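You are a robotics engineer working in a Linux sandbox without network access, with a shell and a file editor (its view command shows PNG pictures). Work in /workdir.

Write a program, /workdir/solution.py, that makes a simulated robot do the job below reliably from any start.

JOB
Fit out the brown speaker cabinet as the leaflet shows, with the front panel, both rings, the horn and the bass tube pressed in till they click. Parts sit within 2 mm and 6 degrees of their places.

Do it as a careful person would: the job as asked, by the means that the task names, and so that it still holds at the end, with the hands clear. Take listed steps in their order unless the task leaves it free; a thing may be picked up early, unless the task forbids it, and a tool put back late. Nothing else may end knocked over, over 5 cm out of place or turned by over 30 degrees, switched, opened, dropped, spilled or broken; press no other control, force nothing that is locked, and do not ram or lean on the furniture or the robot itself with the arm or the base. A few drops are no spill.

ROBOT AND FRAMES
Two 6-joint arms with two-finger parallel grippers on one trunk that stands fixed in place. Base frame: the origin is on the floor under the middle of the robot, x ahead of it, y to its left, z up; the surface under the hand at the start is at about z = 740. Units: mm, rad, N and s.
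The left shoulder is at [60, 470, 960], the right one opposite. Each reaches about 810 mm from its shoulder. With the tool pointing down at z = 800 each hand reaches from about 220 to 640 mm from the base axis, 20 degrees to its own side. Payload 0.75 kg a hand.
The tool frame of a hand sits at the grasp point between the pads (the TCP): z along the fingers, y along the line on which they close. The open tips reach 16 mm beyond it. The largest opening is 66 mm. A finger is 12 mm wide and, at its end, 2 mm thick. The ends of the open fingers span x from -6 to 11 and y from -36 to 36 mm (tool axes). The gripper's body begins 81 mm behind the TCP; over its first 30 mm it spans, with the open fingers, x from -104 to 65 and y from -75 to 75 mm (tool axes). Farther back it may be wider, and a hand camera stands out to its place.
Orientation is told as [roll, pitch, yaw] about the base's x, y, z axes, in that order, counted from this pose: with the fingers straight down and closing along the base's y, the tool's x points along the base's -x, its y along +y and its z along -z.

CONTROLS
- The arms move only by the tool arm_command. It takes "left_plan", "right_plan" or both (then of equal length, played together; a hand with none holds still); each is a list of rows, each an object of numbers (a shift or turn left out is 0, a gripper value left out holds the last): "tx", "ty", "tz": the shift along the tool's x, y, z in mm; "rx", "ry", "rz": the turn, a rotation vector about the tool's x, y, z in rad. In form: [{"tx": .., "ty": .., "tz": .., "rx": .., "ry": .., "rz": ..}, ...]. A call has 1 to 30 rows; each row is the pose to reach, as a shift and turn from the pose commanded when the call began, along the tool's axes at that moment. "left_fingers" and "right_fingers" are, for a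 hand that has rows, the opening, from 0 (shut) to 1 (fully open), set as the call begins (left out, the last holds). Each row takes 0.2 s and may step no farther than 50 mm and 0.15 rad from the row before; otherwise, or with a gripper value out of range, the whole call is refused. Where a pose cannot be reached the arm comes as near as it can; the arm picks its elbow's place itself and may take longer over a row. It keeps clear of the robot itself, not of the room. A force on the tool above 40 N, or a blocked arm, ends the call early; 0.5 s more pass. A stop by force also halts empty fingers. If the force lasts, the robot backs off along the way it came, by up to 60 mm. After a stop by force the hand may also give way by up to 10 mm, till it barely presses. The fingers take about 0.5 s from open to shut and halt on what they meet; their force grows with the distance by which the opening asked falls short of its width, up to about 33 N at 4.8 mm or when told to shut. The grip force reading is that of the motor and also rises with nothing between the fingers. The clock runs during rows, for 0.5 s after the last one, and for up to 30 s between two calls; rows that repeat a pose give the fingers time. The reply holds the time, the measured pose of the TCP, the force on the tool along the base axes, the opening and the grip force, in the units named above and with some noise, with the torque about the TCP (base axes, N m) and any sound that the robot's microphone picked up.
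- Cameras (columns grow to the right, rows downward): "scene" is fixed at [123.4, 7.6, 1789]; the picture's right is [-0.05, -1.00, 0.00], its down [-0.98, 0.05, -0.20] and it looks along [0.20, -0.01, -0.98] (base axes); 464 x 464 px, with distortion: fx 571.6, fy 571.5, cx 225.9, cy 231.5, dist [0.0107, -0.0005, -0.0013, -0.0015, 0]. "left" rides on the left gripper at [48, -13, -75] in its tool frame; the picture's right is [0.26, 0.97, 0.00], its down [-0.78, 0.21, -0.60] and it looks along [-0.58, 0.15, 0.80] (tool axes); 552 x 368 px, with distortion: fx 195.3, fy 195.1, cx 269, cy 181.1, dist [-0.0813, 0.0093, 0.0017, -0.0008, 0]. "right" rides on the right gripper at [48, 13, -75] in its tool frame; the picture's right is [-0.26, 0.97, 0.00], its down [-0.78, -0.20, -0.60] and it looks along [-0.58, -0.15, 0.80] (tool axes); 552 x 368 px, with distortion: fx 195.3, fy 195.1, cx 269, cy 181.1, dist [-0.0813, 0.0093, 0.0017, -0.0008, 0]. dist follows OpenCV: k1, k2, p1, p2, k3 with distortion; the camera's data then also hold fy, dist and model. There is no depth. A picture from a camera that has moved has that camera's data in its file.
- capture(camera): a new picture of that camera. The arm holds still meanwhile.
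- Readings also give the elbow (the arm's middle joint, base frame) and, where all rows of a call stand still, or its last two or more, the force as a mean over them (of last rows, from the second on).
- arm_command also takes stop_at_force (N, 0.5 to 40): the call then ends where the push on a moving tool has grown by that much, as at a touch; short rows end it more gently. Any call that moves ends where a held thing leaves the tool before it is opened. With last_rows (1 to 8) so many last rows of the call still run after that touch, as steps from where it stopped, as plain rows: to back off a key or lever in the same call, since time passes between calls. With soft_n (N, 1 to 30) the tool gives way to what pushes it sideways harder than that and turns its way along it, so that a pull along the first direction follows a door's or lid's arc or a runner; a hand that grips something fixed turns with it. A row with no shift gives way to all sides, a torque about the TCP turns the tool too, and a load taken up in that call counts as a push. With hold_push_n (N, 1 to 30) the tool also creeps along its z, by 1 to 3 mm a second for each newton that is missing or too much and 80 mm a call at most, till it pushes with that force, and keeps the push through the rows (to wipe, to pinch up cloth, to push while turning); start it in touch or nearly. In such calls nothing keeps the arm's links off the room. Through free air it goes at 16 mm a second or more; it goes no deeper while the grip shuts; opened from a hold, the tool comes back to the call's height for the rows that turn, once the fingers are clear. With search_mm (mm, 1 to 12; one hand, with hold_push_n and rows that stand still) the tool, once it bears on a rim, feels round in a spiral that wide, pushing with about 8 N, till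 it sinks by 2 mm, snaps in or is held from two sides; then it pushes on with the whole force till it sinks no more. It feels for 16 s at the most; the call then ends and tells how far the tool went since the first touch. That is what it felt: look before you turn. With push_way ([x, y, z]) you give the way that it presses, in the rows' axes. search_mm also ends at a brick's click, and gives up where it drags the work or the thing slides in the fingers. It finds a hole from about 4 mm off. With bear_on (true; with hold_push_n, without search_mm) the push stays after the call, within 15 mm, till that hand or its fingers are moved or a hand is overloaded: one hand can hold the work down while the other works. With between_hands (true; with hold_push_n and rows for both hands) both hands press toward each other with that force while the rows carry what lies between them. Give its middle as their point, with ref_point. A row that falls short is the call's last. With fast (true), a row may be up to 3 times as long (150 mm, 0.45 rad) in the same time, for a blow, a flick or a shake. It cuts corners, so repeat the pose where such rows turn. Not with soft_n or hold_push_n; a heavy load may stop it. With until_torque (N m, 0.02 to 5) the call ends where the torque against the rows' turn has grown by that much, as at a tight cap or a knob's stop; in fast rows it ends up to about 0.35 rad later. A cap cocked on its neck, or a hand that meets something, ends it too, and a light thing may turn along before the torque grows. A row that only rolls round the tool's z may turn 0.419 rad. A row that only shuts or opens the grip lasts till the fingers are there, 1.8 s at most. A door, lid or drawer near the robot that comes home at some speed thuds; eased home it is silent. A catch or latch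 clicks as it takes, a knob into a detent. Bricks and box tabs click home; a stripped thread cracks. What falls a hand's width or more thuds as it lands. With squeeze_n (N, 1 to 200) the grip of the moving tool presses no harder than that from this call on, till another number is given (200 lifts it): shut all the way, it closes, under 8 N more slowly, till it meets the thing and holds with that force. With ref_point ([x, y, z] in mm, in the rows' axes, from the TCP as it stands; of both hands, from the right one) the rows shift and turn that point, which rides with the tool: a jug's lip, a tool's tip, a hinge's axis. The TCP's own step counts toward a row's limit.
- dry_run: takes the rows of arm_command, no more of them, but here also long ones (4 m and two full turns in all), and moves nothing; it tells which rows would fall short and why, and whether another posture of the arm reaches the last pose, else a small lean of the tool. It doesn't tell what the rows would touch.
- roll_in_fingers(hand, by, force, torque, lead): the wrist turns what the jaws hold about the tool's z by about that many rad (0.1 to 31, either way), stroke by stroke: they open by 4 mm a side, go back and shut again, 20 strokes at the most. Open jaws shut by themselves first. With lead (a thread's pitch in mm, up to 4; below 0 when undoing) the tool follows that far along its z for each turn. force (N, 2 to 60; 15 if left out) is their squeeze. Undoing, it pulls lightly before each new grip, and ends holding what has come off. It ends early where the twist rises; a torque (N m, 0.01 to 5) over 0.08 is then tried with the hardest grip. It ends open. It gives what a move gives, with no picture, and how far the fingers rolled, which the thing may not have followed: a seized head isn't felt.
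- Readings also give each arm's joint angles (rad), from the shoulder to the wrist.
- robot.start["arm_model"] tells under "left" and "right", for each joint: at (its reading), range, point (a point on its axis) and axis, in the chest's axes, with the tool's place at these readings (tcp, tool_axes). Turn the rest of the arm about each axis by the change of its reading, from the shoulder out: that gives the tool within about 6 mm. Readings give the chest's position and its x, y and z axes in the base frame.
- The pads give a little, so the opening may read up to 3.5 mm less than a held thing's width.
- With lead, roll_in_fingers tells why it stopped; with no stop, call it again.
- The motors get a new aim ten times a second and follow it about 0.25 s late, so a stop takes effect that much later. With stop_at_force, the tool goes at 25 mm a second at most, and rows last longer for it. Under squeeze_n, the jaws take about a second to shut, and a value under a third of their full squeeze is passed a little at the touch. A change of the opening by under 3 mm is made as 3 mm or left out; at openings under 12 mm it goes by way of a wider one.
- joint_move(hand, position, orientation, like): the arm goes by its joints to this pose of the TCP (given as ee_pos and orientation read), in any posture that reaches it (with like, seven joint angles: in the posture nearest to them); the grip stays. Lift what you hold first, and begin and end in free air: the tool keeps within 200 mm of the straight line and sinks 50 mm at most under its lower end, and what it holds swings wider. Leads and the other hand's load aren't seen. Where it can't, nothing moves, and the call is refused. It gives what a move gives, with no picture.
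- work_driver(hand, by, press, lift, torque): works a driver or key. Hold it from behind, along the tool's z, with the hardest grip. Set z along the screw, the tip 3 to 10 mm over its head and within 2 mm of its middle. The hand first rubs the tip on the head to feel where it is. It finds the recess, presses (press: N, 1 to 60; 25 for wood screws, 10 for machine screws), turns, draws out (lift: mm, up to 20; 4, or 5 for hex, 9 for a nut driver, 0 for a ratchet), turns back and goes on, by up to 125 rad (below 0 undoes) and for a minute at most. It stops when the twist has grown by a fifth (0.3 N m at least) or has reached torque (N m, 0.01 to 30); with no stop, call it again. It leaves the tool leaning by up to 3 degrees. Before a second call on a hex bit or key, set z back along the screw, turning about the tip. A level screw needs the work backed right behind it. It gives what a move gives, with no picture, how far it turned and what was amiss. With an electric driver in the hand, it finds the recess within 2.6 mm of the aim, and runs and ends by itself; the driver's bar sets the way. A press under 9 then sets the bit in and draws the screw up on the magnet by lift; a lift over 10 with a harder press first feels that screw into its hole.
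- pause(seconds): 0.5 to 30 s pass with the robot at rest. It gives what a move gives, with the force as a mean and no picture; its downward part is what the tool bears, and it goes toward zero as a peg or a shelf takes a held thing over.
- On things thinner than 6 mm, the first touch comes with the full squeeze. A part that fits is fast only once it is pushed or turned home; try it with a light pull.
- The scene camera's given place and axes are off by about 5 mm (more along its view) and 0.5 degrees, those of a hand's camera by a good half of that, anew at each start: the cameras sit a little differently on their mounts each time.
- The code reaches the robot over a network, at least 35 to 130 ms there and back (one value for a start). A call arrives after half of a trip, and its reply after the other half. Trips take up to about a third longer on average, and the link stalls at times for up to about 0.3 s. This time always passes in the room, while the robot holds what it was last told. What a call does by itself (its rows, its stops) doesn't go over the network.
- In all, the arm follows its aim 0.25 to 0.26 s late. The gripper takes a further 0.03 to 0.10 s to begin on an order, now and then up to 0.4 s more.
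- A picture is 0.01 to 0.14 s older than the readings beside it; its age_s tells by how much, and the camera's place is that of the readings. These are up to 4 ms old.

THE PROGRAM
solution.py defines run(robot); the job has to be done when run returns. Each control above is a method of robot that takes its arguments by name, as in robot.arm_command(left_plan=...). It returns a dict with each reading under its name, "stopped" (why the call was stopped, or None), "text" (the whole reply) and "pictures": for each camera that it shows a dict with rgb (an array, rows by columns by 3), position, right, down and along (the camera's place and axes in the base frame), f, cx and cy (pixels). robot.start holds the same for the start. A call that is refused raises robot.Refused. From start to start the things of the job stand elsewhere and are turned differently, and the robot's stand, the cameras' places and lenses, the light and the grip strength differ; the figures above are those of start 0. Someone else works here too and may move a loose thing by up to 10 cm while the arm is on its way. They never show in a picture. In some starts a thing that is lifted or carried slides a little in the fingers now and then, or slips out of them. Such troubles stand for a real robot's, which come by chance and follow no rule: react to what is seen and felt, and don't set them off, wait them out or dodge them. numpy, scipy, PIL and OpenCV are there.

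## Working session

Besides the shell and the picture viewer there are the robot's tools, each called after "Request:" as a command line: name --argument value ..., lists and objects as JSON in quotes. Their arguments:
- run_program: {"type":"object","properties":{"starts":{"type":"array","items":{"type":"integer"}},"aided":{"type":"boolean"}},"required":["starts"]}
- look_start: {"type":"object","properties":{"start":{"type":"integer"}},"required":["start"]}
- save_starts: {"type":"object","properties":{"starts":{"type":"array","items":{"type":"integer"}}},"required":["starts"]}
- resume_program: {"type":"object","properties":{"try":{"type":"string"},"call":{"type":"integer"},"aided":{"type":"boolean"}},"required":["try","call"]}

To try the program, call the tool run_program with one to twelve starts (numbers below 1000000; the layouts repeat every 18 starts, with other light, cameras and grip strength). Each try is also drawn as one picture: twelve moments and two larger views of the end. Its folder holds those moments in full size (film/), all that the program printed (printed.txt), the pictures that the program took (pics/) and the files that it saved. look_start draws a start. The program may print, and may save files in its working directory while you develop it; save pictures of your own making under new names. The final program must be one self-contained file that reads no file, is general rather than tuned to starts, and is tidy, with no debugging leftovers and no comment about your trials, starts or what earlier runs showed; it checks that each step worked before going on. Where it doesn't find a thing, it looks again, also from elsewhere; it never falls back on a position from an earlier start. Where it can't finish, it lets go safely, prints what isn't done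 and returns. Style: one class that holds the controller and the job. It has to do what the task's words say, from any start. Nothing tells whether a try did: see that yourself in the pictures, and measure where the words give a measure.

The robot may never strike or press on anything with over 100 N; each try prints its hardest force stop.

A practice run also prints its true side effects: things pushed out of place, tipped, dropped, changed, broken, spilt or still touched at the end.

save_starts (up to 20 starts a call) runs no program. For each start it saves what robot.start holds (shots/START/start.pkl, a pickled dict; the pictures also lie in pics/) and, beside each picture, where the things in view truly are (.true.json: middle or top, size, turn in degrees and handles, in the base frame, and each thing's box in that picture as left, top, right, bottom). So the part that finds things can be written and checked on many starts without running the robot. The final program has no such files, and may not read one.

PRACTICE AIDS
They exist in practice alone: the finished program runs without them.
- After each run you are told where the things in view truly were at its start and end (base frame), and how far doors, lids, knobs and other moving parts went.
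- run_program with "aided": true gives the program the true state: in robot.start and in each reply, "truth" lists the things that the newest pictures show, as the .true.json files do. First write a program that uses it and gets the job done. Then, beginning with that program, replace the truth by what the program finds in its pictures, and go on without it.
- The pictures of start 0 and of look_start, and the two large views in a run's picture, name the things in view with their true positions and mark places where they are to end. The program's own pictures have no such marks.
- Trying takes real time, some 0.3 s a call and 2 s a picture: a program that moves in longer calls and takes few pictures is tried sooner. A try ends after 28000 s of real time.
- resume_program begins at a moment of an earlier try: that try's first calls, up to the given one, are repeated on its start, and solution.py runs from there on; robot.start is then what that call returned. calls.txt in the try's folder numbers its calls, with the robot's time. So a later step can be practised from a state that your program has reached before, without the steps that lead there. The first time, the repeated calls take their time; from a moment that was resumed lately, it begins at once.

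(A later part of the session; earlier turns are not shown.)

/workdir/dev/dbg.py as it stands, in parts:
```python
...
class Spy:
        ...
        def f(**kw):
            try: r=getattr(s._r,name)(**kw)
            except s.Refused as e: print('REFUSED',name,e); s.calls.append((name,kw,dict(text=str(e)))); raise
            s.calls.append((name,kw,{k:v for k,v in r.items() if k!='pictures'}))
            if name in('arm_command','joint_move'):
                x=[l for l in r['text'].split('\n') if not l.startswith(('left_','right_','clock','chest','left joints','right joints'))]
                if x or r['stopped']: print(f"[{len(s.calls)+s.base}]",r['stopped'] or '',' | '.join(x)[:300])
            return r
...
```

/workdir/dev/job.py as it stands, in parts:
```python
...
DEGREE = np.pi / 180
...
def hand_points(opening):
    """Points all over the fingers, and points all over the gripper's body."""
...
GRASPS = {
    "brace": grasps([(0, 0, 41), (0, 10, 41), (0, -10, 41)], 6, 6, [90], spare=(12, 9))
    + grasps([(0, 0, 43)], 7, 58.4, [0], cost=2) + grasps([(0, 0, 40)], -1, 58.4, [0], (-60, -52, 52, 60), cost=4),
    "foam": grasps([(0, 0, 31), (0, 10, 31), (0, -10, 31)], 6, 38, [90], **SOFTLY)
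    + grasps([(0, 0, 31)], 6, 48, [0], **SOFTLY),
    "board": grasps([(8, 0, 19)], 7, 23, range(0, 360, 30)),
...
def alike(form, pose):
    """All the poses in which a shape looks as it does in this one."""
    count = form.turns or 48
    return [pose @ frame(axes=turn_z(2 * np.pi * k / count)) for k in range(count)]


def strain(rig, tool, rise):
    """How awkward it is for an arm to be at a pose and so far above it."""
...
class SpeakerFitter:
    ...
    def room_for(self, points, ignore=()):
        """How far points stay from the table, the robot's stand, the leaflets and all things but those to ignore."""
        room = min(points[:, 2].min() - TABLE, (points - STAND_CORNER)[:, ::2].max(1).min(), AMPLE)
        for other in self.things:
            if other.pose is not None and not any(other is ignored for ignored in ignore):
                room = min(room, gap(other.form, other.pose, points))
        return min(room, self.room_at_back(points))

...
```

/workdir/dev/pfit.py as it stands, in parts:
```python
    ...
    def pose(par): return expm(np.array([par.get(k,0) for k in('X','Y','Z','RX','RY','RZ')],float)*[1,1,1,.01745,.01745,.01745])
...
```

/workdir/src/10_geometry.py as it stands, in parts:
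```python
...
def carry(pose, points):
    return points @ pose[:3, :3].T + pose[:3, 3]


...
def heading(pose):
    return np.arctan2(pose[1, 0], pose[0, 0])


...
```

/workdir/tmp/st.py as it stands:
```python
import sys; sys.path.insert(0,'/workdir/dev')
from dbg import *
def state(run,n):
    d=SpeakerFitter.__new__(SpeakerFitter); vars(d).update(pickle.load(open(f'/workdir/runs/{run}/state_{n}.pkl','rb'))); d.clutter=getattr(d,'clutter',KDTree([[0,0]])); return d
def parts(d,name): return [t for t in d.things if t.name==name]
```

```bash
cd /workdir; export OMP_NUM_THREADS=1; cat dev/dbg.py | head -40; cat > tmp/q.py <<'E'
from st import *
d=state('049_start78',832)
for t in d.things: print(t.name, np.round(t.pose[:3,3],1), round(heading(t.pose)/DEGREE))
print('leaflet',d.leaflet.pose[:3,3],heading(d.leaflet.pose)/DEGREE)
p=parts(d,'ring')[0]
for arm in d.arms:
  print(arm.hand, np.round(arm.rig.offsets/DEGREE,1), arm.rig.shoulder)
  for g in GRASPS['ring'][:23]:
    poses=alike(p.form,p.pose)
    st=[strain(arm.rig,q@g.tool,25) for q in poses]
    ok=[k for k in range(48) if st[k]<np.inf]
    if ok:
        out=[]
        for k in ok[::3]:
            tool=poses[k]@g.tool; f,b=hand_points(66)
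            out.append((k,round(d.room_for(carry(tool,f[f[:,2]>12]),[p]),1),round(d.room_for(carry(tool,f[f[:,2]<=12]),[p]),1),round(d.room_for(carry(tool,b),[p]),1)))
        print(round(np.degrees(np.arccos(-g.tool[2,2]))),[tuple(map(float,o)) for o in out])
E
python3 tmp/q.py 2>&1 | cut -c1-400
```

```text
import pickle,json,glob,time
from job import *
np.set_printoptions(precision=2,suppress=True,linewidth=200)
def campose(c): return frame(c['position'],Rotation.from_matrix(np.c_[c['right'],c['down'],c['along']]).as_matrix())
def toolof(r,h): return frame(r[h+'_ee_pos'],Rotation.from_euler('xyz',r[h+'_orientation']).as_matrix()@STRAIGHT_DOWN)
def overlay(view,items,size=560,pad=14,whole=False):
    """items: (form,pose,others)"""
    D=[]
    for form,pose,others in items:
        e,p=features(view,form,pose,others); D.append(project(view,carry(pose,e[:,:3]))[0])
    A=np.vstack(D)
    if whole or not len(A): lo=np.zeros(2); hi=np.array(view.image.shape[1::-1])
    else: lo=A.min(0)-pad;hi=A.max(0)+pad
    sc=size/max(hi-lo); M=np.array([[sc,0,-lo[0]*sc],[0,sc,-lo[1]*sc]])
    im=cv2.warpAffine((255*np.clip(view.image[:,:,::-1]/235.,0,1)**.7).astype(np.uint8),M,(size,size),flags=cv2.INTER_CUBIC)
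    for d,col in zip(D,[(0,255,0),(255,0,255),(255,255,0),(0,0,255),(0,160,255)]*9):
        for u in d: cv2.circle(im,tuple(np.round((u-lo)*sc*16).astype(int)),12,col,-1,cv2.LINE_AA,4)
    return im
def label(im,t): cv2.putText(im,t,(4,14),0,.45,(0,0,0),3); cv2.putText(im,t,(4,14),0,.45,(0,255,255),1); return im
def sheet(ims,cols,f='/workdir/tmp/a.png'):
    ims=list(ims)
    while len(ims)%cols: ims.append(np.zeros_like(ims[0]))
    cv2.imwrite(f,np.vstack([np.hstack(ims[i:i+cols]) for i in range(0,len(ims),cols)]))
def truth(s):
    T={}
    for c in('scene','left','right'):
        for t in json.load(open(f'/workdir/shots/{s}/pics/000_{c}.true.json'))['things']: T[(t['name'],tuple(t['centre']))]=t
    return list(T.values())
def start(s): return pickle.load(open(f'/workdir/shots/{s}/start.pkl','rb'))
class Spy:
    """logs every call"""
    def __init__(s,robot): s._r=robot; s.start=robot.start; s.Refused=robot.Refused; s.calls=[]; s.base=0
    def __getattr__(s,name):
        def f(**kw):
            try: r=getattr(s._r,name)(**kw)
            except s.Refused as e: print('REFUSED',name,e); s.calls.append((name,kw,dict(text=str(e)))); raise
            s.calls.append((name,kw,{k:v for k,v in r.items() if k!='pictures'}))
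            if name in('arm_command','joint_move'):
                x=[l for l in r['text'].split('\n') if not l.startswith(('left_','right_','clock','chest','left joints','right joints'))]
                if x or r['stopped']: print(f"[{len(s.calls)+s.base}]",r['stopped'] or '',' | '.join(x)[:300])
cabinet [ 494.1 -149.   740.2] -2
ring [515.4 -26.8 737.2] -20
tube [556.3 218.  751.4] -90
stand [539.5  96.  739.6] 161
leaflet [654.5  -83.45 740.  ] -1.3856759355945603
right [ 0.   0.2 -0.8  3.6  0.1  1.1] [  60.   -470.    960.11]
12 [(29.0, -2.2, 2.3, 10.2), (34.0, -2.3, 2.3, -0.0), (37.0, -2.2, 2.3, -0.5)]
12 [(6.0, -2.2, 2.4, 9.0), (9.0, -2.2, 2.4, 11.8)]
18 [(26.0, -2.7, 1.5, 12.1), (29.0, -2.8, 1.4, 3.8), (34.0, -2.8, 1.4, -4.7), (37.0, -2.8, 1.4, -4.7)]
18 [(3.0, -2.6, 1.7, 8.3), (6.0, -2.7, 1.6, 7.0), (9.0, -2.7, 1.6, 3.8), (12.0, -2.6, 1.6, 1.5), (15.0, -2.6, 1.7, 3.7)]
24 [(25.0, -3.2, 0.7, 16.2), (28.0, -3.3, 0.6, 0.5), (31.0, -3.3, 0.6, -7.2), (36.0, -3.3, 0.6, -7.1), (39.0, -3.2, 0.6, -6.6)]
24 [(1.0, -3.0, 1.0, 16.0), (4.0, -3.1, 0.9, 3.1), (7.0, -3.1, -0.6, 2.2), (10.0, -3.1, -0.8, -2.8), (13.0, -3.1, 0.9, -3.0), (16.0, -3.0, 1.0, -3.1)]
29 [(25.0, -3.5, -0.0, 16.2), (28.0, -3.6, -0.1, -0.8), (31.0, -3.6, -0.8, -6.0), (36.0, -3.6, -0.1, -7.8), (39.0, -3.6, -0.0, -7.8)]
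29 [(1.0, -3.3, 0.3, 16.7), (4.0, -3.4, 0.3, 0.7), (7.0, -3.4, -3.2, 0.0), (10.0, -3.4, -3.4, -4.1), (13.0, -3.4, 0.3, -4.1), (16.0, -3.3, 0.3, -4.0)]
34 [(25.0, -3.8, -0.7, 16.4), (28.0, -3.9, -0.7, -2.1), (31.0, -3.9, -3.1, -6.4), (35.0, -4.0, -3.1, -7.6), (38.0, -3.9, -0.7, -7.7)]
34 [(1.0, -3.6, -0.3, 15.3), (4.0, -3.6, -0.3, -0.1), (7.0, -3.7, -3.5, -6.2), (10.0, -3.7, -2.8, -6.3), (13.0, -3.7, -0.3, -6.2), (16.0, -3.6, -0.3, -6.1)]
38 [(25.0, -4.0, -1.2, 14.6), (28.0, -4.1, -1.2, -4.1), (31.0, -4.2, -3.4, -7.0), (34.0, -4.2, -3.5, -7.4), (37.0, -4.1, -1.2, -7.5), (40.0, -4.1, -1.2, -12.0)]
38 [(1.0, -3.7, -0.7, 16.9), (4.0, -3.8, -0.8, -1.8), (7.0, -3.8, -3.1, -4.1), (10.0, -3.9, -3.2, -6.9), (13.0, -3.8, -2.9, -7.0), (16.0, -3.8, -3.2, -7.1)]
42 [(25.0, -4.2, -1.7, 3.9), (28.0, -4.3, -1.7, -6.2), (31.0, -4.3, -3.8, -7.2), (37.0, -4.3, -2.0, -7.8), (40.0, -4.2, -2.2, -13.0)]
42 [(1.0, -3.9, -1.2, 16.9), (4.0, -3.9, -1.2, -3.2), (7.0, -4.0, -3.8, -7.6), (13.0, -4.0, -2.3, -7.7), (16.0, -3.9, -2.1, -7.6)]
45 [(25.0, -4.3, -2.0, -4.1), (28.0, -4.4, -2.1, -4.0), (35.0, -4.4, -3.5, -7.2), (38.0, -4.4, -2.0, -5.9)]
45 [(1.0, -3.9, -1.5, 16.1), (4.0, -4.0, -1.6, -4.1), (11.0, -4.1, -3.5, -7.2), (14.0, -4.0, -1.5, -7.2)]
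48 [(25.0, -4.4, -2.3, -12.2), (28.0, -4.5, -2.4, -12.0), (35.0, -4.5, -3.2, -11.2), (38.0, -4.5, -2.4, -10.8)]
48 [(1.0, -4.0, -1.8, 13.2), (4.0, -4.1, -1.9, -6.1), (11.0, -4.1, -3.9, -7.3), (14.0, -4.1, -2.7, -7.6)]
52 [(25.0, -4.5, -2.7, -22.8), (28.0, -4.5, -2.8, -22.6), (31.0, -4.6, -3.8, -22.3), (36.0, -4.6, -3.9, -21.7), (39.0, -4.5, -2.8, -21.3)]
52 [(1.0, -4.1, -2.2, 5.8), (4.0, -4.1, -2.2, -6.2), (7.0, -4.2, -3.2, -6.9), (12.0, -4.2, -2.4, -7.1), (15.0, -4.1, -3.2, -7.0)]
left [-1.1 -0.  -0.3  1.5 -0.4  0.7] [ 47.6  476.3  960.24]
29 [(18.0, -3.6, -0.0, 25.0), (23.0, -3.5, 0.0, 22.3)]
29 [(42.0, -3.3, 0.3, 25.0), (45.0, -3.2, 0.4, 25.0)]
34 [(17.0, -3.9, -0.7, 17.0), (22.0, -3.8, -0.6, 25.0)]
34 [(0.0, -3.5, -0.2, 21.3), (43.0, -3.5, -0.3, 23.1), (46.0, -3.5, -0.2, 25.0)]
38 [(16.0, -4.1, -1.2, 1.3), (19.0, -4.0, -1.2, 14.6), (23.0, -4.0, -1.1, 14.6)]
38 [(0.0, -3.7, -0.7, 19.5), (41.0, -3.8, -0.8, 16.1), (44.0, -3.7, -0.7, 25.0), (47.0, -3.7, -0.7, 25.0)]
42 [(16.0, -4.3, -1.7, 1.1), (19.0, -4.2, -1.6, 3.9), (22.0, -4.1, -1.6, 3.9), (25.0, -4.2, -1.7, 3.9)]
42 [(0.0, -3.8, -1.1, 20.5), (41.0, -3.9, -1.2, 9.0), (44.0, -3.8, -1.1, 20.2), (47.0, -3.8, -1.1, 24.3)]
45 [(16.0, -4.4, -2.1, -4.0), (19.0, -4.3, -2.0, -4.1), (24.0, -4.3, -2.0, -4.2)]
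45 [(0.0, -3.9, -1.5, 18.8), (41.0, -4.0, -1.5, 3.6), (45.0, -3.9, -1.4, 18.8)]
48 [(16.0, -4.5, -2.4, -12.0), (19.0, -4.4, -2.3, -12.2), (24.0, -4.4, -2.3, -12.2)]
48 [(0.0, -4.0, -1.8, 13.2), (41.0, -4.1, -1.8, 1.4), (46.0, -3.9, -1.7, 13.3)]
52 [(15.0, -4.5, -2.8, -22.6), (18.0, -4.5, -2.8, -22.8), (24.0, -4.4, -2.7, -22.8)]
52 [(0.0, -4.0, -2.1, 5.8), (40.0, -4.1, -2.2, -0.0), (46.0, -4.0, -2.1, 5.8)]
```

View /workdir/runs/049_start78/film.png

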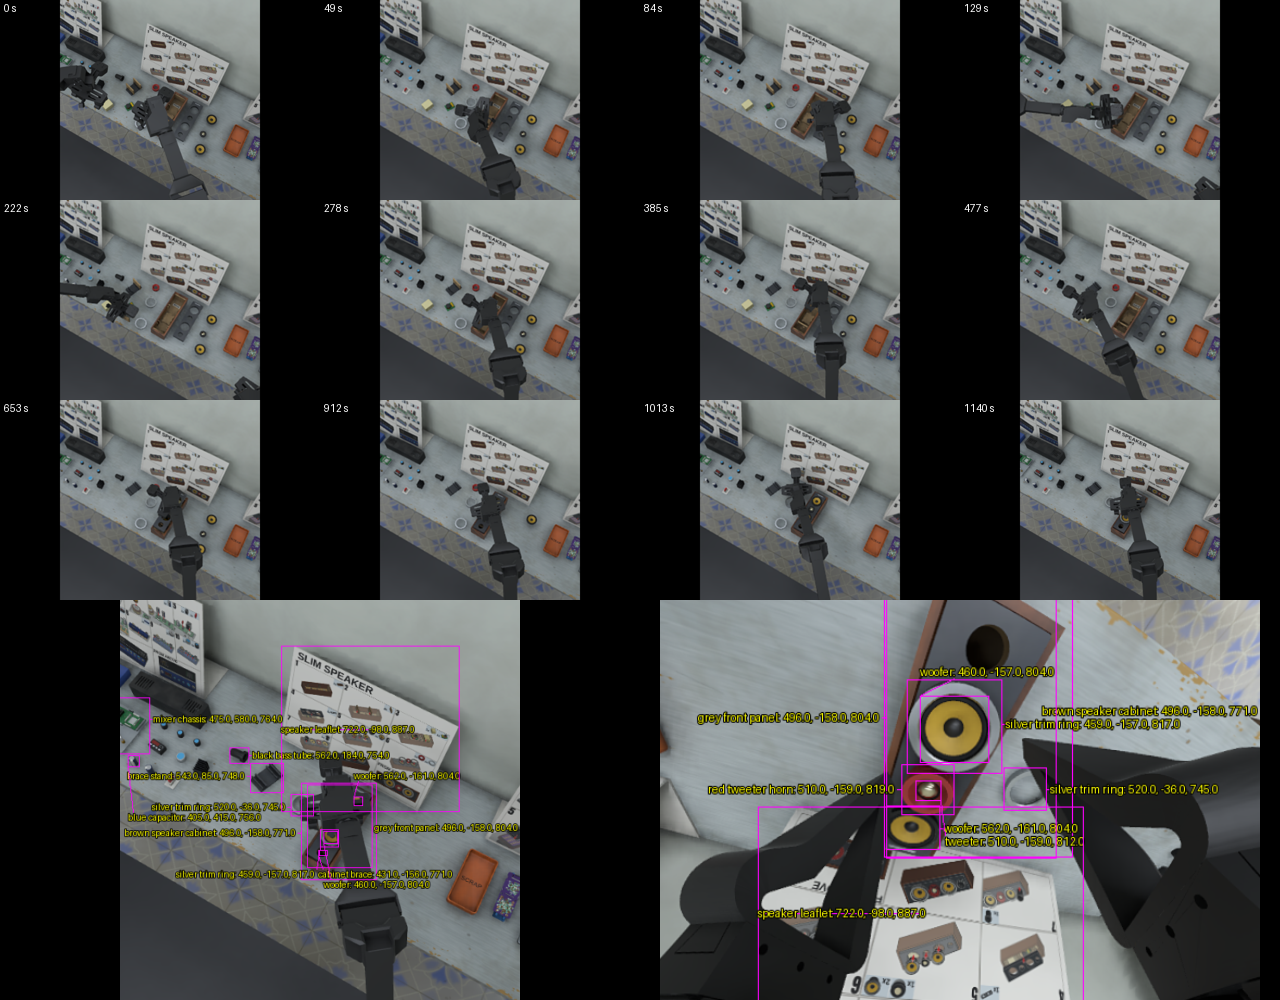

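```bash
cd /workdir; for r in runs/0[2-4]*; do f=$r/printed.txt; test -f $f || continue; case $r in runs/049*) continue;; esac; n=$(grep -c -E "slipped|has slid" $f); test $n -gt 0 && echo "$r: $(grep -E 'slipped|has slid' $f | sed -E 's/.*the ([a-z]+) has (slipped|slid).*/\1:\2/' | tr '\n' ' ')"; done; ls runs | wc -l; cat tmp/flat.py
```

```text
runs/036_start38: woofer:slipped 
runs/043_start37: brace:slid foam:slid 
runs/043_start41: brace:slid 
runs/043_start42: brace:slid foam:slid 
runs/043_start44: brace:slid brace:slid brace:slid brace:slid 
runs/043_start46: brace:slid brace:slid brace:slid brace:slid brace:slid 
runs/043_start49: foam:slid foam:slid 
runs/043_start50: brace:slid brace:slid brace:slid brace:slid brace:slid 
runs/044_start38: brace:slipped 
runs/044_start40: brace:slipped 
runs/044_start47: brace:slid 
runs/044_start50: woofer:slipped 
runs/045_start40: ring:slid 
runs/047_start207: woofer:slipped 
runs/048_start55: woofer:slipped 
runs/048_start59: tweeter:slipped 
runs/048_start60: tweeter:slid 
runs/048_start62: brace:slid brace:slid foam:slid board:slid 
runs/048_start67: brace:slid brace:slid brace:slid foam:slid 
runs/048_start69: foam:slid 
88
import sys; sys.path.insert(0,'/workdir/dev')
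from t_plan import *
def job2(a):
    s,name,k=a
    d=make(s); rng=np.random.default_rng(s); out=[]
    for nm,u,z in STEPS:
        part=[t for t in d.things if t.name==nm][0]; seat=frame((u,0,z))
        if nm==name: break
        d.things=[t for t in d.things if t is not part]; d.cabinet.form=merged((d.cabinet.form,frame()),(part.form,seat))
    part.falls=TUMBLES[name]; part.rest=TUMBLES[name][k]
    sp=d.free_spots(part,d.arms,[part.rest]); part.pose=sp[0][1]; t0=time.time()
    txt=f'{s} {name} {k} at {part.pose[:2,3].round()}'
    for leg in range(4):
        p=d.plan(part,seat)
        if p.cost==np.inf: txt+=' FAIL'; break
        tl=lambda P: np.arccos(-(P@p.take.grasp.tool)[2,2].clip(-1,1))/DEGREE
        txt+=f" {p.take.arm.hand[0]}{tl(p.take.pose):.0f}/{tl(p.put.pose):.0f}:{p.cost:.0f}"
        if p.rest is None: break
        part.pose=p.put.pose; part.rest=p.rest
    return txt+' %.0fs'%(time.time()-t0)
if __name__=='__main__':
    J=[(s,n,k) for n in sys.argv[1:] for k in range(len(TUMBLES[n])) for s in (0,2,4)]
    with Pool(2) as P:
        for r in P.imap(job2,J): print(r,flush=True)
```

```bash
cd /workdir; for s in 72 84 82 88; do echo == $s; grep -n -A14 DROPPED runs/049_start$s/log.txt | tail -32 | sed -E 's/ +/ /g' | cut -c1-150 | grep -v STATE | uniq | head -24; done
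```

```text
== 72
24: 78 201s DROPPED brace near [325.9 -4.4 808.9] cab [0.2 -1.7 60.8]
25-Trying again: the brace has slipped out of the fingers.
27- 85 222s seated q77/30/29/26/51/55 False T[321.0 -3.0 807.0] y-84.0 t46 z[770.0, 845.0]
28- 87 226s seated q86/45/43/45/41/70 [-0.1 -15.3 32.7][18.8 3.4 5.7] T[321.0 -3.0 807.0] y-84.0 t46 z[770.0, 845.0]
29- 88 226s seated q87/39/47/37 [0.0 -0.1 10.0][-0.1 2.1 2.7] T[321.0 -3.0 807.0] y-84.0 t46 z[770.0, 845.0]
30- 88 226s push
31-Trying again: the right hand is held up.
33- 95 235s plan brace 1.9 left w6 tilt 6 drop 0 seat (0s)
34- 101 255s sight brace q0.53 n88 [5.3 2.6 -0.7][-4.0 -2.1 1.3] T[321.0 7.0 807.0] y-86.0 t42 z[770.0, 844.0]
35- 101 255s sight cabinet q0.79 n815 [-0.9 5.2 0.3][0.0 -0.0 -1.5] T[385.0 14.0 771.0] y-86.0 t0 z[740.0, 802.0]
36- 103 257s sight brace q0.54 n91 [3.6 0.6 0.4][0.8 -5.6 -0.9] T[321.0 7.0 807.0] y-86.0 t42 z[770.0, 844.0]
37- 109 262s lower left -0.2 calls 3 miss [-0.8 -0.5 0.2][-0.1 0.3 -0.3] F [-0.9 1.2 0.9]
38- 110 263s shut w5.2 32.9
--
62: 209 380s DROPPED brace flight [510.3 174.3 834.2] cab [95.7 156.4 85.5]
63-Trying again: the brace has slipped out of the fingers.
65- 220 405s seek brace 3 [515.8 159.3 -23.8]
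66- 220 405s plan brace inf (0s)
67-Trying again: no way is found to bring the brace to its place.
69- 220 405s plan brace inf (0s)
70-Trying again: no way is found to bring the brace to its place.
72- 220 405s plan brace inf (0s)
73-Trying again: no way is found to bring the brace to its place.
75- 220 405s plan brace inf (0s)
== 84
35: 133 287s DROPPED brace flight [598.3 92.8 806.4] cab [84.2 192.1 58.2]
36-Trying again: the brace has slipped out of the fingers.
38- 143 311s seek brace 2 [618.8 91.4 19.1]
39- 143 311s plan brace inf (0s)
40-Trying again: no way is found to bring the brace to its place.
42- 143 311s plan brace inf (0s)
43-Trying again: no way is found to bring the brace to its place.
45- 143 311s plan brace inf (0s)
46-Trying again: no way is found to bring the brace to its place.
48- 143 311s plan brace inf (0s)
49-Trying again: no way is found to bring the brace to its place.
== 82
21: 75 209s DROPPED brace flight [363.5 -99.4 830.7] cab [7.0 13.0 82.6]
22-Trying again: the brace has slipped out of the fingers.
24- 82 229s seated q75/14/19/25/51/43 False T[363.0 -100.0 807.0] y-82.0 t45 z[770.0, 845.0]
25- 85 236s seated q82/23/29/24/84 [5.1 2.3 41.2][28.6 9.4 -2.5] T[363.0 -100.0 807.0] y-82.0 t45 z[770.0, 845.0]
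26- 86 236s seated q84/25/24/54 False T[363.0 -100.0 807.0] y-82.0 t45 z[770.0, 845.0]
27-Trying again: the brace isn't seen in its place.
29- 88 242s seated q79/20/15/23/86 [15.7 4.4 28.9][20.9 -10.3 -9.2] T[363.0 -100.0 807.0] y-82.0 t45 z[770.0, 845.0]
30- 89 242s seated q80/17/20/80 [15.8 4.5 28.7][21.1 -10.2 -9.6] T[363.0 -100.0 807.0] y-82.0 t45 z[770.0, 845.0]
31-Trying again: the brace isn't home.
33- 89 242s plan brace 2.3 right w6 tilt 12 drop 0 seat (0s)
34- 92 247s sight brace q0.91 n86 [-2.6 -0.4 0.9][2.3 1.6 2.4] T[363.0 -100.0 807.0] y-82.0 t45 z[770.0, 845.0]
35- 101 254s lower left 0.2 calls 3 miss [-1.2 -0.2 -0.2][-0.3 0.2 0.3] F [-1.0 0.2 1.5]
--
74: 232 426s DROPPED brace near [459.9 -98.0 821.8] cab [0.8 2.0 73.3]
75-Trying again: the brace has slipped out of the fingers.
77- 237 434s seated q78/33/22/34/45/66 [-0.7 4.7 21.1][-6.7 -17.0 8.2] T[453.0 -86.0 806.0] y118.0 t57 z[769.0, 843.0]
78- 238 434s seated q80/36/29/72 [-0.8 7.0 38.6][-9.6 -18.2 6.9] T[453.0 -86.0 806.0] y118.0 t57 z[769.0, 843.0]
79-Trying again: the brace isn't home.
81- 238 434s plan brace 2.3 right w6 tilt 6 drop 0 seat (0s)
82- 241 439s sight brace q0.79 n75 [-1.5 -2.6 0.1][6.9 2.3 -2.3] T[453.0 -86.0 806.0] y118.0 t57 z[769.0, 843.0]
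83- 243 442s sight brace FAIL q0.41 n78 [0.0 0.0 0.0][0.0 0.0 0.0] T[453.0 -86.0 806.0] y118.0 t57 z[769.0, 843.0]
84- 243 442s seek brace 1 False
85- 251 456s seek brace 3 False
86- 262 489s seek brace 3 False
== 88
114- 418 668s load q87/87 [0.1 0.1 -0.1][0.2 -0.0 -0.0] w58.3 T[479.0 -49.0 821.0] y-86.0 t0 z[813.0, 829.0]
115: 422 672s DROPPED panel near [486.3 -61.4 798.5] cab [-2.1 -2.1 2.0]
116-Trying again: the panel has slipped out of the fingers.
118- 426 681s seated q54/92 [-1.7 -2.9 0.9][0.1 -0.4 -0.2] T[477.0 -51.0 805.0] y-87.0 t0 z[797.0, 813.0]
119- 427 681s seated q90/92 [-1.7 -2.9 0.8][0.1 -0.3 -0.2] T[477.0 -51.0 805.0] y-87.0 t0 z[797.0, 813.0]
120- 427 681s push
121- 441 700s lower left 1.8 calls 5 miss [-1.2 -0.8 -1.8][-0.2 0.6 0.1] F [0.6 1.1 11.5]
122-[445] heard: snap
123- 446 706s press True [-0.7 -0.5 -0.7][0.2 -0.1 0.1] [3.3 2.4 12.5]z831.7 [1.5 0.8 18.1]z831.6 [-1.3 -1.4 20.7]z831.5 [2.9 2.0 27.0]z830.7 [0.5 0.8
125- 448 709s plan tweeter 5.7 right w32 tilt 12 drop 7 seat (1s)
126- 452 717s sight tweeter q0.82 n78 [-1.5 -0.7 -1.3][-0.1 -0.0 -0.0] T[507.0 -309.0 752.0] y138.0 t0 z[740.0, 763.0]
127- 463 727s lower left -0.7 calls 4 miss [1.9 -0.5 0.7][-0.3 -0.4 -0.3] F [-1.5 -0.6 1.3]
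128- 464 728s shut w30.4 33.3
129- 466 730s load q66/69/68/68/46/57/34/32 [-0.4 0.0 -0.2][-0.0 0.2 0.0] w30.4 T[506.0 -307.0 779.0] y137.0 t2 z[767.0, 791.0]
--
131: 468 733s DROPPED tweeter flight [509.3 -318.3 845.0] cab [-6.9 -259.9 44.7]
132-Trying again: the tweeter has slipped out of the fingers.
134- 477 750s seek tweeter 3 False
135- 478 754s seek tweeter 0 False
136- 488 779s seek tweeter 4 False
137- 499 819s seek tweeter 3 False
138- 511 851s seek tweeter 4 False
139- 511 851s seek tweeter 0 False
140- 521 881s seek tweeter 4 [429.1 -269.8 -54.6]
```

```bash
cd /workdir; cat src/30_vision*; cat dev/harness.py; cat dev/show.py
```

```text
# ---------------------------------------------------------------- seeing

WAYS = 8


def make_view(picture, camera, error=0.3):
    """A picture with its edges sorted by direction, from a camera whose pose is off by some degrees of error."""
    image = cv2.GaussianBlur(picture["rgb"].astype(np.float32), (0, 0), 0.6)
    pale = image[(np.ptp(image, axis=2) < 0.25 * image.max(2)) & (image.min(2) > 70)]
    white = np.median(pale, axis=0) if len(pale) > 500 else np.full(3, 150.0)
    image = (image * (150 / white)).astype(np.float32)
    slopes = np.stack([cv2.Sobel(np.sqrt(image + 10), cv2.CV_32F, 1 - k, k) for k in (0, 1)])
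    strongest = (slopes**2).sum(0).argmax(2)[None, :, :, None]
    across, down = np.take_along_axis(slopes, strongest, axis=3)[..., 0] * 100
    edges = cv2.Canny(across.astype(np.int16), down.astype(np.int16), 110, 190, L2gradient=True) > 0
    ways = np.arctan2(down, across) % np.pi * WAYS / np.pi
    near = [edges & (np.abs((ways - k + WAYS / 2) % WAYS - WAYS / 2) < 0.9) for k in range(WAYS)]
    gaps = np.stack([cv2.distanceTransform((~mask).astype(np.uint8), cv2.DIST_L2, 3) for mask in near])
    red, green, blue = np.moveaxis(np.log((image + 12) / 162), 2, 0)
    tones = np.dstack([np.maximum(green, -1.3), red - green, blue - green])
    return Record(image=image, gaps=np.minimum(4 * gaps + 0.5, 255).astype(np.uint8), tones=tones.astype(np.float16),
                  lens=[picture[key] for key in ("f", "fy", "cx", "cy")], distortion=picture["dist"],
                  camera=camera, error=error, blockers=[])


def shaded(view):
    """The view with its colours made up for the shade that the hand casts on its load."""
    return Record(**{**vars(view), "tones": view.tones + np.float16([0.3, 0, 0])})


def project(view, points):
    """Where points fall in the picture, and which of them are inside it."""
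    local = (points - view.camera[:3, 3]) @ view.camera[:3, :3]
    depth = np.maximum(local[..., 2], 1)
    x, y = local[..., 0] / depth, local[..., 1] / depth
    k1, k2, p1, p2, k3 = view.distortion
    fx, fy, cx, cy = view.lens
    square = np.minimum(x * x + y * y, 6)
    radial = 1 + square * (k1 + square * (k2 + square * k3))
    column = fx * (x * radial + 2 * p1 * x * y + p2 * (square + 2 * x * x)) + cx
    row = fy * (y * radial + 2 * p2 * x * y + p1 * (square + 2 * y * y)) + cy
    height, width = view.image.shape[:2]
    inside = (depth > 15) & (column > 3) & (column < width - 4) & (row > 3) & (row < height - 4)
    return np.stack([column, row], -1), inside


def project_edges(view, points, directions):
    """As project, and with each edge's unit normal in the picture."""
    pixels, inside = project(view, points)
    along = project(view, points + 0.2 * directions)[0] - pixels
    return pixels, inside, unit(along[..., ::-1] * [-1, 1] + 1e-9)


def unhidden(view, points, others):
    """Which points the camera sees, past the fingers and past other things."""
    seen, eye = project(view, points)[1], view.camera[:3, 3]
    rays = unit(points - eye)
    for form, pose in [*view.blockers, *others]:
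        close = seen & (norm(np.cross(rays, pose[:3, 3] - eye), axis=1) < form.size + 2)
        if close.any():
            into = inv(pose)
            seen[close] = ~hidden(form, carry(into, eye), carry(into, points[close]), 1.2)
    return seen


def in_sight(view, form, pose, points, others):
    """Which of a shape's points the camera sees, past the shape itself too."""
    seen = unhidden(view, carry(pose, points), others)
    seen[seen] = ~hidden(form, carry(inv(pose), view.camera[:3, 3]), points[seen], -0.35)
    return seen


def features(view, form, pose, others):
    """The edge points and the coloured spots of a shape that are in sight and tell something."""
    edges, numbers = outline(form, carry(inv(pose), view.camera[:3, 3]))
    seen = in_sight(view, form, pose, edges[:, :3], others)
    edges, numbers = edges[seen], numbers[seen]
    pixels, _, normals = project_edges(view, carry(pose, edges[:, :3]), edges[:, 3:] @ pose[:3, :3].T)
    apart = pixels[:, None] - pixels
    crowded = (norm(apart, axis=2) < 5) & (np.abs((apart * normals).sum(2)) < 1.8)
    crowded &= (numbers[:, None] > numbers) & (np.abs(normals @ normals.T) > 0.8)
    paint = {colour: spots[in_sight(view, form, pose, spots, others)] for colour, spots in form.paint.items()}
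    return edges[~crowded.any(1)], {colour: spots for colour, spots in paint.items() if len(spots)}


def likeness(tones, colour):
    middle, width = COLOURS[colour]
    return 1 / (1 + (((tones - middle) / width) ** 2).sum(-1) ** 2 / 25)


def lookup(pixels, inside):
    return tuple(np.where(inside, pixels[..., k] + 0.5, 0).astype(int) for k in (1, 0))


def colour_match(view, paint, axes, places):
    """For each of many poses, how well the picture has the paint's colours: 0 to 1."""
    shares, weights = [np.ones(len(places))], [1e-6]
    for colour, spots in paint.items():
        pixels, inside = project(view, spots @ axes.transpose(0, 2, 1) + places[:, None])
        shares.append((likeness(view.tones[lookup(pixels, inside)], colour) * inside).mean(1))
        weights.append(np.sqrt(len(spots)))
    return np.average(shares, axis=0, weights=weights)


def edge_match(view, edges, axes, places, slack):
    """For each of many poses, the share of the edges that the picture has within the slack."""
    axes = axes.transpose(0, 2, 1)
    pixels, inside, normals = project_edges(view, edges[:, :3] @ axes + places[:, None], edges[:, 3:] @ axes)
    ways = np.round(np.arctan2(normals[..., 1], normals[..., 0]) * WAYS / np.pi).astype(int) % WAYS
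    return (inside / (1 + (view.gaps[(ways, *lookup(pixels, inside))] / (4 * slack)) ** 2)).mean(1)


def edge_offsets(view, pixels, normals, reach):
    """How far along each normal the picture's edge lies, and whether there is one."""
    offsets = np.arange(-reach - 1, reach + 1.01, 0.5)
    profile = 0
    for aside in (-1, 0, 1):
        where = pixels + aside * normals[:, ::-1] * [-1, 1]
        where = (where[:, None] + offsets[:, None] * normals[:, None]).astype(np.float32)
        profile += cv2.remap(view.image, where, None, cv2.INTER_CUBIC, borderMode=cv2.BORDER_REPLICATE) / 3
    slope = norm(profile[:, 2:] - profile[:, :-2], axis=2)
    before, here, after, offsets = slope[:, :-2], slope[:, 1:-1], slope[:, 2:], offsets[2:-2]
    peaks = np.where((here >= before) & (here > after), here, 0)
    best = np.arange(len(pixels)), (np.sqrt(peaks) * np.exp(-0.5 * (offsets / reach) ** 2)).argmax(1)
    bulge = np.minimum((before - 2 * here + after)[best], -1e-6)
    return offsets[best[1]] + np.clip(0.25 * (before - after)[best] / bulge, -0.5, 0.5), peaks[best] > 5


def fit(view, form, guess, doubt, others=(), start=None):
    """Pull a shape's edges onto the picture's.  Gives None where too little of it is in sight."""
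    free = np.zeros(doubt.shape[1]) if start is None else start
    pose = nudged(guess, doubt @ free)
    edges, paint = features(view, form, pose, others)
    if len(edges) < 12:
        return None
    for reach in (2.5, 2, 1.5, 1.5):
        points = carry(pose, edges[:, :3])
        pixels, _, normals = project_edges(view, points, edges[:, 3:] @ pose[:3, :3].T)
        offsets, found = edge_offsets(view, pixels, normals, reach)
        pull = np.stack([((project(view, points + 0.05 * axis)[0] - pixels) * normals).sum(1) / 0.05
                         for axis in (X, Y, Z)], 1)
        slopes = np.c_[pull, np.cross(points - pose[:3, 3], pull)] @ doubt
        change = np.zeros(len(free))
        for _ in range(5):
            misses = offsets - slopes @ change
            weighted = slopes.T * (found / (1 + (misses / (0.4 * reach)) ** 2) ** 2 / 0.6**2)
            certainty = weighted @ slopes + np.eye(len(free))
            change = np.linalg.solve(certainty, weighted @ offsets - free)
        free = free + change
        pose = nudged(guess, doubt @ free)
    on_edge = np.mean(found / (1 + (misses / 0.7) ** 4))
    colour = colour_match(view, paint, pose[None, :3, :3], pose[None, :3, 3])[0]
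    return Record(pose=pose, quality=on_edge * (0.3 + 0.7 * colour), count=len(edges), surprise=norm(free),
                  covariance=doubt @ inv(certainty) @ doubt.T, on_edge=on_edge, colour=colour)


def thinned(rows, count):
    return rows[:: -(-len(rows) // count)]


def find(view, form, guess, doubt, others=()):
    """Search around a guess for a shape, coarse to fine, and fit the best few candidates."""
    edges, paint = features(view, form, guess, others)
    if len(edges) < 12:
        return None
    edges, paint = thinned(edges, 120), {colour: thinned(spots, 16) for colour, spots in paint.items()}
    pixels = project(view, carry(guess, edges[:, :3]))[0]
    moved = [project(view, carry(nudged(guess, step), edges[:, :3]))[0] - pixels for step in doubt.T]
    size = np.sqrt((np.array(moved) ** 2).sum((0, 2)).mean())
    chance = np.random.default_rng(0)
    best = np.zeros((1, doubt.shape[1]))
    for scale, count in ((1.3, 2000), (0.3, 900), (0.1, 600)):
        if size * scale < 0.7:
            break
        tried = np.vstack([best, best[np.arange(count) % len(best)] + scale * chance.normal(size=(count, len(best.T)))])
        steps = tried @ doubt.T
        axes, places = turn(steps[:, 3:]) @ guess[:3, :3], guess[:3, 3] + steps[:, :3]
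        score = edge_match(view, edges, axes, places, 0.8 + 0.15 * size * scale)
        score *= (0.3 + 0.7 * colour_match(view, paint, axes, places)) / (1 + 0.004 * (tried**2).sum(1))
        best = tried[np.argsort(-score)[:30]]
    starts = []
    for start in [*best, 0 * best[0]]:
        if all(norm(np.tensordot(start - other, moved, 1), axis=1).mean() > 1.5 for other in starts):
            starts.append(start)
    fits = [fit(view, form, guess, doubt, others, start) for start in starts[:4] + starts[4:][-1:]]
    return max(filter(None, fits), key=lambda found: found.quality - 0.003 * found.surprise**2, default=None)


def likely_places(view, form, rest, area, headings):
    """Scatter a resting shape over the places that have its first colour, and breed the poses that match."""
    above = carry(inv(rest), 1000 * Z - 300 * X)
    edges = outline(form, above)[0]
    edges = thinned(edges[~hidden(form, above, edges[:, :3], -0.35)], 70)
    paint = {colour: spots[~hidden(form, above, spots, -0.35)] for colour, spots in form.paint.items()}
    paint = {colour: thinned(spots, 12) for colour, spots in paint.items() if len(spots)}
    colour, spots = next(iter(paint.items()))
    spots = carry(rest, spots)
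    cells = np.meshgrid(*(np.arange(*span, 2.0) for span in area), TABLE + spots[:, 2].mean())
    cells = np.stack(cells, -1).reshape(-1, 3)
    pixels, inside = project(view, cells)
    odds = inside * likeness(view.tones[lookup(pixels, inside)], colour) ** 2
    if odds.sum() < 1:
        return []
    chance = np.random.default_rng(0)
    angles = chance.uniform(-headings, headings, 12000)
    places = cells[chance.choice(len(cells), len(angles), p=odds / odds.sum())]
    places -= (turn(angles[:, None] * Z) @ spots[chance.choice(len(spots), len(angles)), :, None])[..., 0]
    places[:, 2] = TABLE
    for blur in (4, 2.5, 1.5):
        axes = turn(angles[:, None] * Z)
        poses = axes @ rest[:3, :3], places + axes @ rest[:3, 3]
        slack = 0.6 + blur * view.lens[0] / norm(places - view.camera[:3, 3], axis=1)[:, None]
        scores = [edge_match(view, edges, *batch) * (0.15 + colour_match(view, paint, *batch[:2]))
                  for batch in zip(*(np.array_split(values, 12) for values in (*poses, slack)))]
        order = np.argsort(-np.concatenate(scores))
        kinds = np.c_[places[order, :2] / 25, angles[order]] // 1
        best = order[np.sort(np.unique(kinds, axis=0, return_index=True)[1])[:60]]
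        jitter = chance.normal(size=(60, len(best), 3)) * blur * (np.arange(60) > 0)[:, None, None]
        places = (places[best] + jitter * [1, 1, 0]).reshape(-1, 3)
        angles = (angles[best] + 1.5 * jitter[..., 2] / form.radius).ravel()
    return [frame(place, turn_z(angle)) for place, angle in zip(places[:len(best)], angles)]


def search(view, form, rest, area, others=(), count=3, headings=np.pi):
    """Search an area of the table for a shape that rests so.  Gives the likely places, fitted, the best first."""
    turns = form.turns if abs(rest[2, 2]) > 0.9 else 1
    guesses, fits = [], []
    for guess in likely_places(view, form, rest, area, headings * (turns > 0)):
        if len(guesses) < count and all(norm(guess[:3, 3] - other[:3, 3]) > 15 for other in guesses):
            guesses.append(guess)
    for guess, half in product(guesses, (0, np.pi)[:1 + (turns == 1 and headings > 2)]):
        ray = guess[:3, 3] - view.camera[:3, 3]
        doubt = spread([2.5, 2.5, 1], [view.error, view.error, min(120 / form.radius, 8) * (turns > 0)])
        doubt = np.c_[doubt, np.r_[ray * view.error * DEGREE / unit(ray)[2], 0, 0, 0]]
        fits.append(find(view, form, guess @ frame(axes=turn_z(half)) @ rest, doubt, others))
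    return sorted(filter(None, fits), key=lambda found: -found.quality)


def spin_free(doubt, form, pose):
    """The doubt without the turn of a round thing about its own axis, which doesn't show."""
    axis = np.r_[0, 0, 0, pose[:3, 2]] * (not form.turns)
    return doubt - np.outer(axis, axis @ doubt)


def resting_doubt(item, slack):
    """How far a thing at rest may be off, if its place is known within the slack."""
    if item.rest is None:
        return spin_free(spread([slack / 2] * 3, [slack] * 3), item.form, item.pose)
    round_about_upright = not item.form.turns and abs(item.rest[2, 2]) > 0.9
    return spread([slack, slack, 1.5], [0.4, 0.4, 0 if round_about_upright else 40 * slack / item.form.radius + 0.5])


def find_simplest(view, form, cases, others, margin=0.05, least=0.42):
    """Try guesses with their doubts in turn: a later one counts only if it leaves clearly less unexplained.

    Gives the shape's pose, or None, and the number of the case.
    """
    best, number = Record(quality=least - margin, pose=None), 0
    for k, (guess, doubt) in enumerate(cases):
        needed = best.quality + margin if k < 2 else max(0.45 + 0.55 * best.quality, best.quality + margin)
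        if needed < (0.97 if k < 2 else 0.82):
            found = find(view, form, guess, spin_free(doubt, form, guess), others)
            if found and found.quality > needed:
                best, number = found, k
    return best.pose, number


def find_in_all(views, form, guess, doubt, others=()):
    """Find a shape in every view that shows it.  Gives the mean pose, and the mean quality of the fits."""
    fits = list(filter(None, (find(view, form, guess, doubt, others) for view in views)))
    good = [found for found in fits if found.quality > 0.5]
    if not good:
        return Record(pose=guess, quality=0)
    weights = [inv(found.covariance + spread([0.5] * 3, [0.2] * 3) ** 2) for found in good]
    pulls = [weight @ step_between(guess, found.pose) for weight, found in zip(weights, good)]
    quality = np.average([found.quality for found in fits], weights=[found.count for found in fits])
    return Record(pose=nudged(guess, np.linalg.solve(sum(weights), sum(pulls))), quality=quality)


def table_edge(views, nearest):
    """The x of the table's front edge between the arms, given that of the nearest thing on it."""
    xs, angles = block(np.arange(nearest - 150, nearest), np.arange(-4, 4.1, 0.5) * DEGREE, [0]).T[:2]
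    lines = turn(angles[:, None] * Z), np.outer(xs, X) + TABLE * Z
    support = sum(edge_match(view, line((0, -250, 0), (0, 250, 0), 10), *lines, 1.2) for view in views)
    return xs[support > 0.8 * support.max()].max() if support.max() > 1.2 else nearest - 25


"""Development wrapper: logs, saves state for resume, saves annotated views."""
import os,sys,pickle,time,traceback,json
from dbg import *
import job
CFG=json.load(open('/workdir/tmp/cfg.json'))
KEY={'brown speaker cabinet':'cabinet','green crossover board':'board','foam block':'foam','cabinet brace':'brace','woofer':'woofer','tweeter':'tweeter','grey front panel':'panel','silver trim ring':'ring','red tweeter horn':'horn','black bass tube':'tube','brace stand':'stand'}
def f1(v): return '['+' '.join('%.1f'%x for x in v)+']'
def st(v): return f1(v[:3])+f1(np.array(v[3:])/DEGREE)
class Stop(Exception): pass
class Dev(SpeakerFitter):
    base=0; npic=0; depth=0
    def n(s): return s.base+len(s.robot.calls)
    def say(s,*a): print(f"{s.n():4d} {s.reply['clock']:5.0f}s",*a,flush=True)
    def save(s,tag):
        d={k:v for k,v in vars(s).items() if k not in('robot','base')}; d['reply']={k:v for k,v in d['reply'].items() if k!='pictures'}
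        pickle.dump(d,open(f'state_{s.n()}.pkl','wb')); s.say('STATE',tag,'real %.0f cpu %.0f'%(time.time()-T0,time.process_time()))
    def snapshot(s,arm):
        r=s.robot.capture(camera=arm.hand); v=make_view(r['pictures'][arm.hand],np.eye(4)); v.n=s.n(); s.truth=v.truth=r.get('truth'); s.npic+=1
        np.save(f'v{v.n}.npy',r['pictures'][arm.hand]['rgb']); return v
    def look(s,arm):
        v=super().look(arm)
        pickle.dump(dict(hand=arm.hand,camera=v.camera,lens=v.lens,dist=v.distortion,tool=s.tool(arm),opening=arm.opening,joints=arm.joints,
            things=[(t.name,t.pose) for t in s.things],load=arm.load and arm.load.name,seated=getattr(s,'done',0),truth=v.truth),open(f'v{v.n}.pkl','wb')); return v
    def tru(s,view,item):
        if not getattr(view,'truth',None) or item.pose is None: return ''
        T=view.truth['things'] if isinstance(view.truth,dict) else view.truth
        c=[t for t in T if KEY.get(t['name'])==item.name]
        if not c: return ''
        t=min(c,key=lambda t:norm(np.subtract(t['centre'],item.pose[:3,3]))); return f"T{f1(t['centre'])} y{t['yaw']} t{t['tilt']} z{t['foot_top_z']}"
    def sight(s,view,item,slack):
        b=item.pose; ok=super().sight(view,item,slack); f=LAST[0]
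        if not ok or norm((item.pose-b)[:3,3])>(4 if s.depth else 1.2): s.say('  sight',item.name,'' if ok else 'FAIL',f and 'q%.2f n%d'%(f.quality,f.count),st(step_between(b,item.pose)),s.tru(view,item))
        return ok
    def review(s,*a):
        s.depth+=1
        try: super().review(*a)
        finally: s.depth-=1
    def sight_load(s,arm,view):
        b=arm.taken; t=s.tool(arm); ALL.clear()
        try: super().sight_load(arm,view)
        finally: s.say('  load','SLID' if arm.taken is not b else '',qs(),st(step_between(b,arm.grip)),'w%.1f'%arm.opening,s.tru(view,arm.load))
    def seek(s,item,views,*a):
        ok=super().seek(item,views,*a); s.say('  seek',item.name,len(views),ok and f1([*item.pose[:2,3],heading(item.pose@inv(item.rest))/DEGREE])); return ok
    def calibrate(s,arm):
        r=super().calibrate(arm); s.say('calibrated',arm.hand,f1(s.cabinet.pose[:3,3]),f1(s.leaflet.pose[:3,3])); return r
    def plan(s,part,seat):
        t=time.process_time(); p=super().plan(part,seat)
        s.say('plan',part.name,'%.1f'%p.cost,*([p.take.arm.hand,'w%.0f'%p.take.grasp.width,'tilt %.0f'%(np.arccos(-(p.put.pose@p.put.grasp.tool)[2,2].clip(-1,1))/DEGREE),'drop',p.put.drop,'seat' if p.rest is None else 'relay '+f1(p.spot[:2,3])] if p.cost<np.inf else []),'(%.0fs)'%(time.process_time()-t)); return p
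    def lower(s,arm,goal,point,free=False):
        n=s.n(); r=super().lower(arm,goal,point,free)
        if not free or r>1: s.say('  lower left %.1f'%r,'calls',s.n()-n,'miss',st(s.miss(arm,goal,point)),'F',f1(s.reply[arm.hand+'_ft_force']))
        return r
    def line_up(s,arm,seat,h):
        n=s.n(); super().line_up(arm,seat,h); s.say('  lined up',s.n()-n,st(s.miss(arm,*s.over(arm,seat,h))),'F',f1(s.reply[arm.hand+'_ft_force']))
    def press(s,arm,point,most):
        b=s.tool(arm)@frame(point); n=len(s.robot.calls); super().press(arm,point,most); r=s.clicked
        s.say('  press',r,st(step_between(b,s.tool(arm)@frame(point))),' '.join(f1(c[2][arm.hand+'_ft_force'])+'z%.1f'%c[2][arm.hand+'_ee_pos'][2] for c in s.robot.calls[n:])); return r
    def set_fingers(s,arm,opening,*a):
        super().set_fingers(arm,opening,*a)
        if not opening: s.say('  shut w%.1f'%arm.opening,s.reply[arm.hand+'_gripper_force'])
    def sight_seated(s,arm,part,seat):
        o=None; ALL.clear()
        try: o=super().sight_seated(arm,part,seat); return o
        finally: s.say('  seated',qs(),o is not None and st(o),s.tru(s,part))
    def find_again(s,*a):
        try: return super().find_again(*a)
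        except Trouble as e:
            if "can't be found" in str(e): s.save('notfound'); raise Stop(str(e))
            raise
    def push(s,*a): s.say('  push'); return super().push(*a)
    def carry_once(s,*a):
        if getattr(s,'again',0)==s.done+1 and not any(x.load for x in s.arms): s.save('again')
        s.again=s.done+1; return super().carry_once(*a)
    def work(s):
        if not hasattr(s,'done'): s.survey(); s.done=0; s.say('edge',s.edge)
        while s.done<min(len(STEPS),CFG.get('until',99)):
            s.save(f'{s.done} {STEPS[s.done][0]}'); s.fit_part(*STEPS[s.done]); s.done+=1
        s.save('end')
        for arm in sorted(s.arms,key=lambda a:a.parked): s.withdraw(arm)
LAST=[None,None]; _find=job.find
ALL=[]
def qs(): return 'q'+'/'.join('%.0f'%(100*f.quality) if f else '-' for f in ALL)
def find_(*a,**k): LAST[:]=_find(*a,**k),LAST[0]; ALL.append(LAST[0]); return LAST[0]
job.find=find_
def run(robot):
    out=sys.stdout; sys.stdout=open('log.txt','w',buffering=1)
    try: run_(robot)
    finally:
        sys.stdout=out; L=open('log.txt').read().split('\n'); print('\n'.join([l[:110] for l in L if l.startswith(('Trying','GAVE'))][:8]+L[-2:]))
def run_(robot):
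    global T0; T0=time.time(); spy=Spy(robot)
    if isinstance(CFG.get('state'),dict): CFG['state']=CFG['state'].get(os.getcwd().split('start')[-1].split('_')[0])
    if CFG.get('state'):
        d=Dev.__new__(Dev); vars(d).update(pickle.load(open(CFG['state'],'rb'))); d.robot=spy; d.base=int(CFG['state'].split('_')[-1][:-4])
    else: d=Dev(spy)
    for t in d.things:
        if t is not d.cabinet: t.form=FORMS[t.name]
        if not hasattr(t,'lost'): t.lost=False; t.tries=0
        if not hasattr(t,'rests'):
            t.rests=RESTS.get(t.name,[frame()]); t.falls=[]
    for a in d.arms:
        a.doubts=getattr(a,'doubts',0); a.setbacks=getattr(a,'setbacks',0)
        if not hasattr(a,'ways'): a.ways=np.zeros(6); a.sag[0]=0; a.friction_doubt=[np.diag(z)**2 for z in zip(JOINT_SAG,JOINT_PLAY/3)]
    spy.base=d.base
    if not hasattr(d,'clutter'): d.clutter=KDTree([[0,0]])
    if not hasattr(d,'chance'): d.chance=np.random.default_rng(0); d.clicked=False
    try: d.work()
    except (Trouble,Stop) as e: print("GAVE UP",e)
    except Exception: print(traceback.format_exc()[-700:])
    pickle.dump(spy.calls,open('calls.pkl','wb')); d.say('pictures',d.npic,'real %.0f cpu %.0f'%(time.time()-T0,time.process_time()),'MB',__import__('resource').getrusage(0).ru_maxrss//1000)
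if CFG.get('exp'): exec(open(CFG['exp']).read())
from dbg import *
import sys
def load(run,n):
    d=pickle.load(open(f'/workdir/runs/{run}/v{n}.pkl','rb')); f,fy,cx,cy=d['lens']
    v=make_view(dict(rgb=np.load(f'/workdir/runs/{run}/v{n}.npy'),f=f,fy=fy,cx=cx,cy=cy,dist=d['dist']),d['camera']); v.blockers=[(finger_shape(round(d['opening'],1),d['hand']),d['tool'])]
    cab=merged((FORMS['cabinet'],frame()),*[(FORMS[a],frame((u,0,z))) for a,u,z in STEPS[:d['seated']]])
    T=[Record(name=a,pose=p,form=cab if a=='cabinet' else FORMS[a]) for a,p in d['things'] if p is not None]
    held=min([t for t in T if t.name==d['load']],key=lambda t:norm((t.pose-d['tool'])[:3,3])) if d['load'] else None
    return Record(view=v,things=T,held=held,others=lambda t:[(o.form,o.pose) for o in T if o is not t],**{k:d[k] for k in('tool','opening','truth','hand','seated')})
def zoom(v,centre,r,size=500,items=()):
    c=project(v,centre)[0]; r=r*v.lens[0]/norm(centre-v.camera[:3,3]); lo=c-r; sc=size/(2*r)
    im=cv2.warpAffine((255*np.clip(v.image[:,:,::-1]/235.,0,1)**.65).astype(np.uint8),np.array([[sc,0,-lo[0]*sc],[0,sc,-lo[1]*sc]]),(size,size),flags=cv2.INTER_CUBIC)
    for (form,pose,others),col in zip(items,[(0,255,0),(255,0,255),(255,255,0)]*4):
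        e,p=features(v,form,pose,others)
        for u in project(v,carry(pose,e[:,:3]))[0]: cv2.circle(im,tuple(np.round((u-lo)*sc*16).astype(int)),14,col,-1,cv2.LINE_AA,4)
    return im
if __name__=='__main__':
    ims=[]; R=float(os.environ.get('R',60)) if (os:=__import__('os')) else 0
    for a in sys.argv[1:]:
        if 'start' in a: run=a; continue
        raw=a.endswith('r'); n=int(a.rstrip('r')); d=load(run,n); cab=d.things[0]
        items=[] if raw else [(t.form,t.pose,d.others(t)) for t in ([d.held] if d.held else [])+[cab]]
        ims.append(label(zoom(d.view,carry(d.tool,np.array([0,0,28.])),R,460,items),f'{run[4:]} {n}'))
    sheet(ims,min(len(ims),3)); print('drawn')
```

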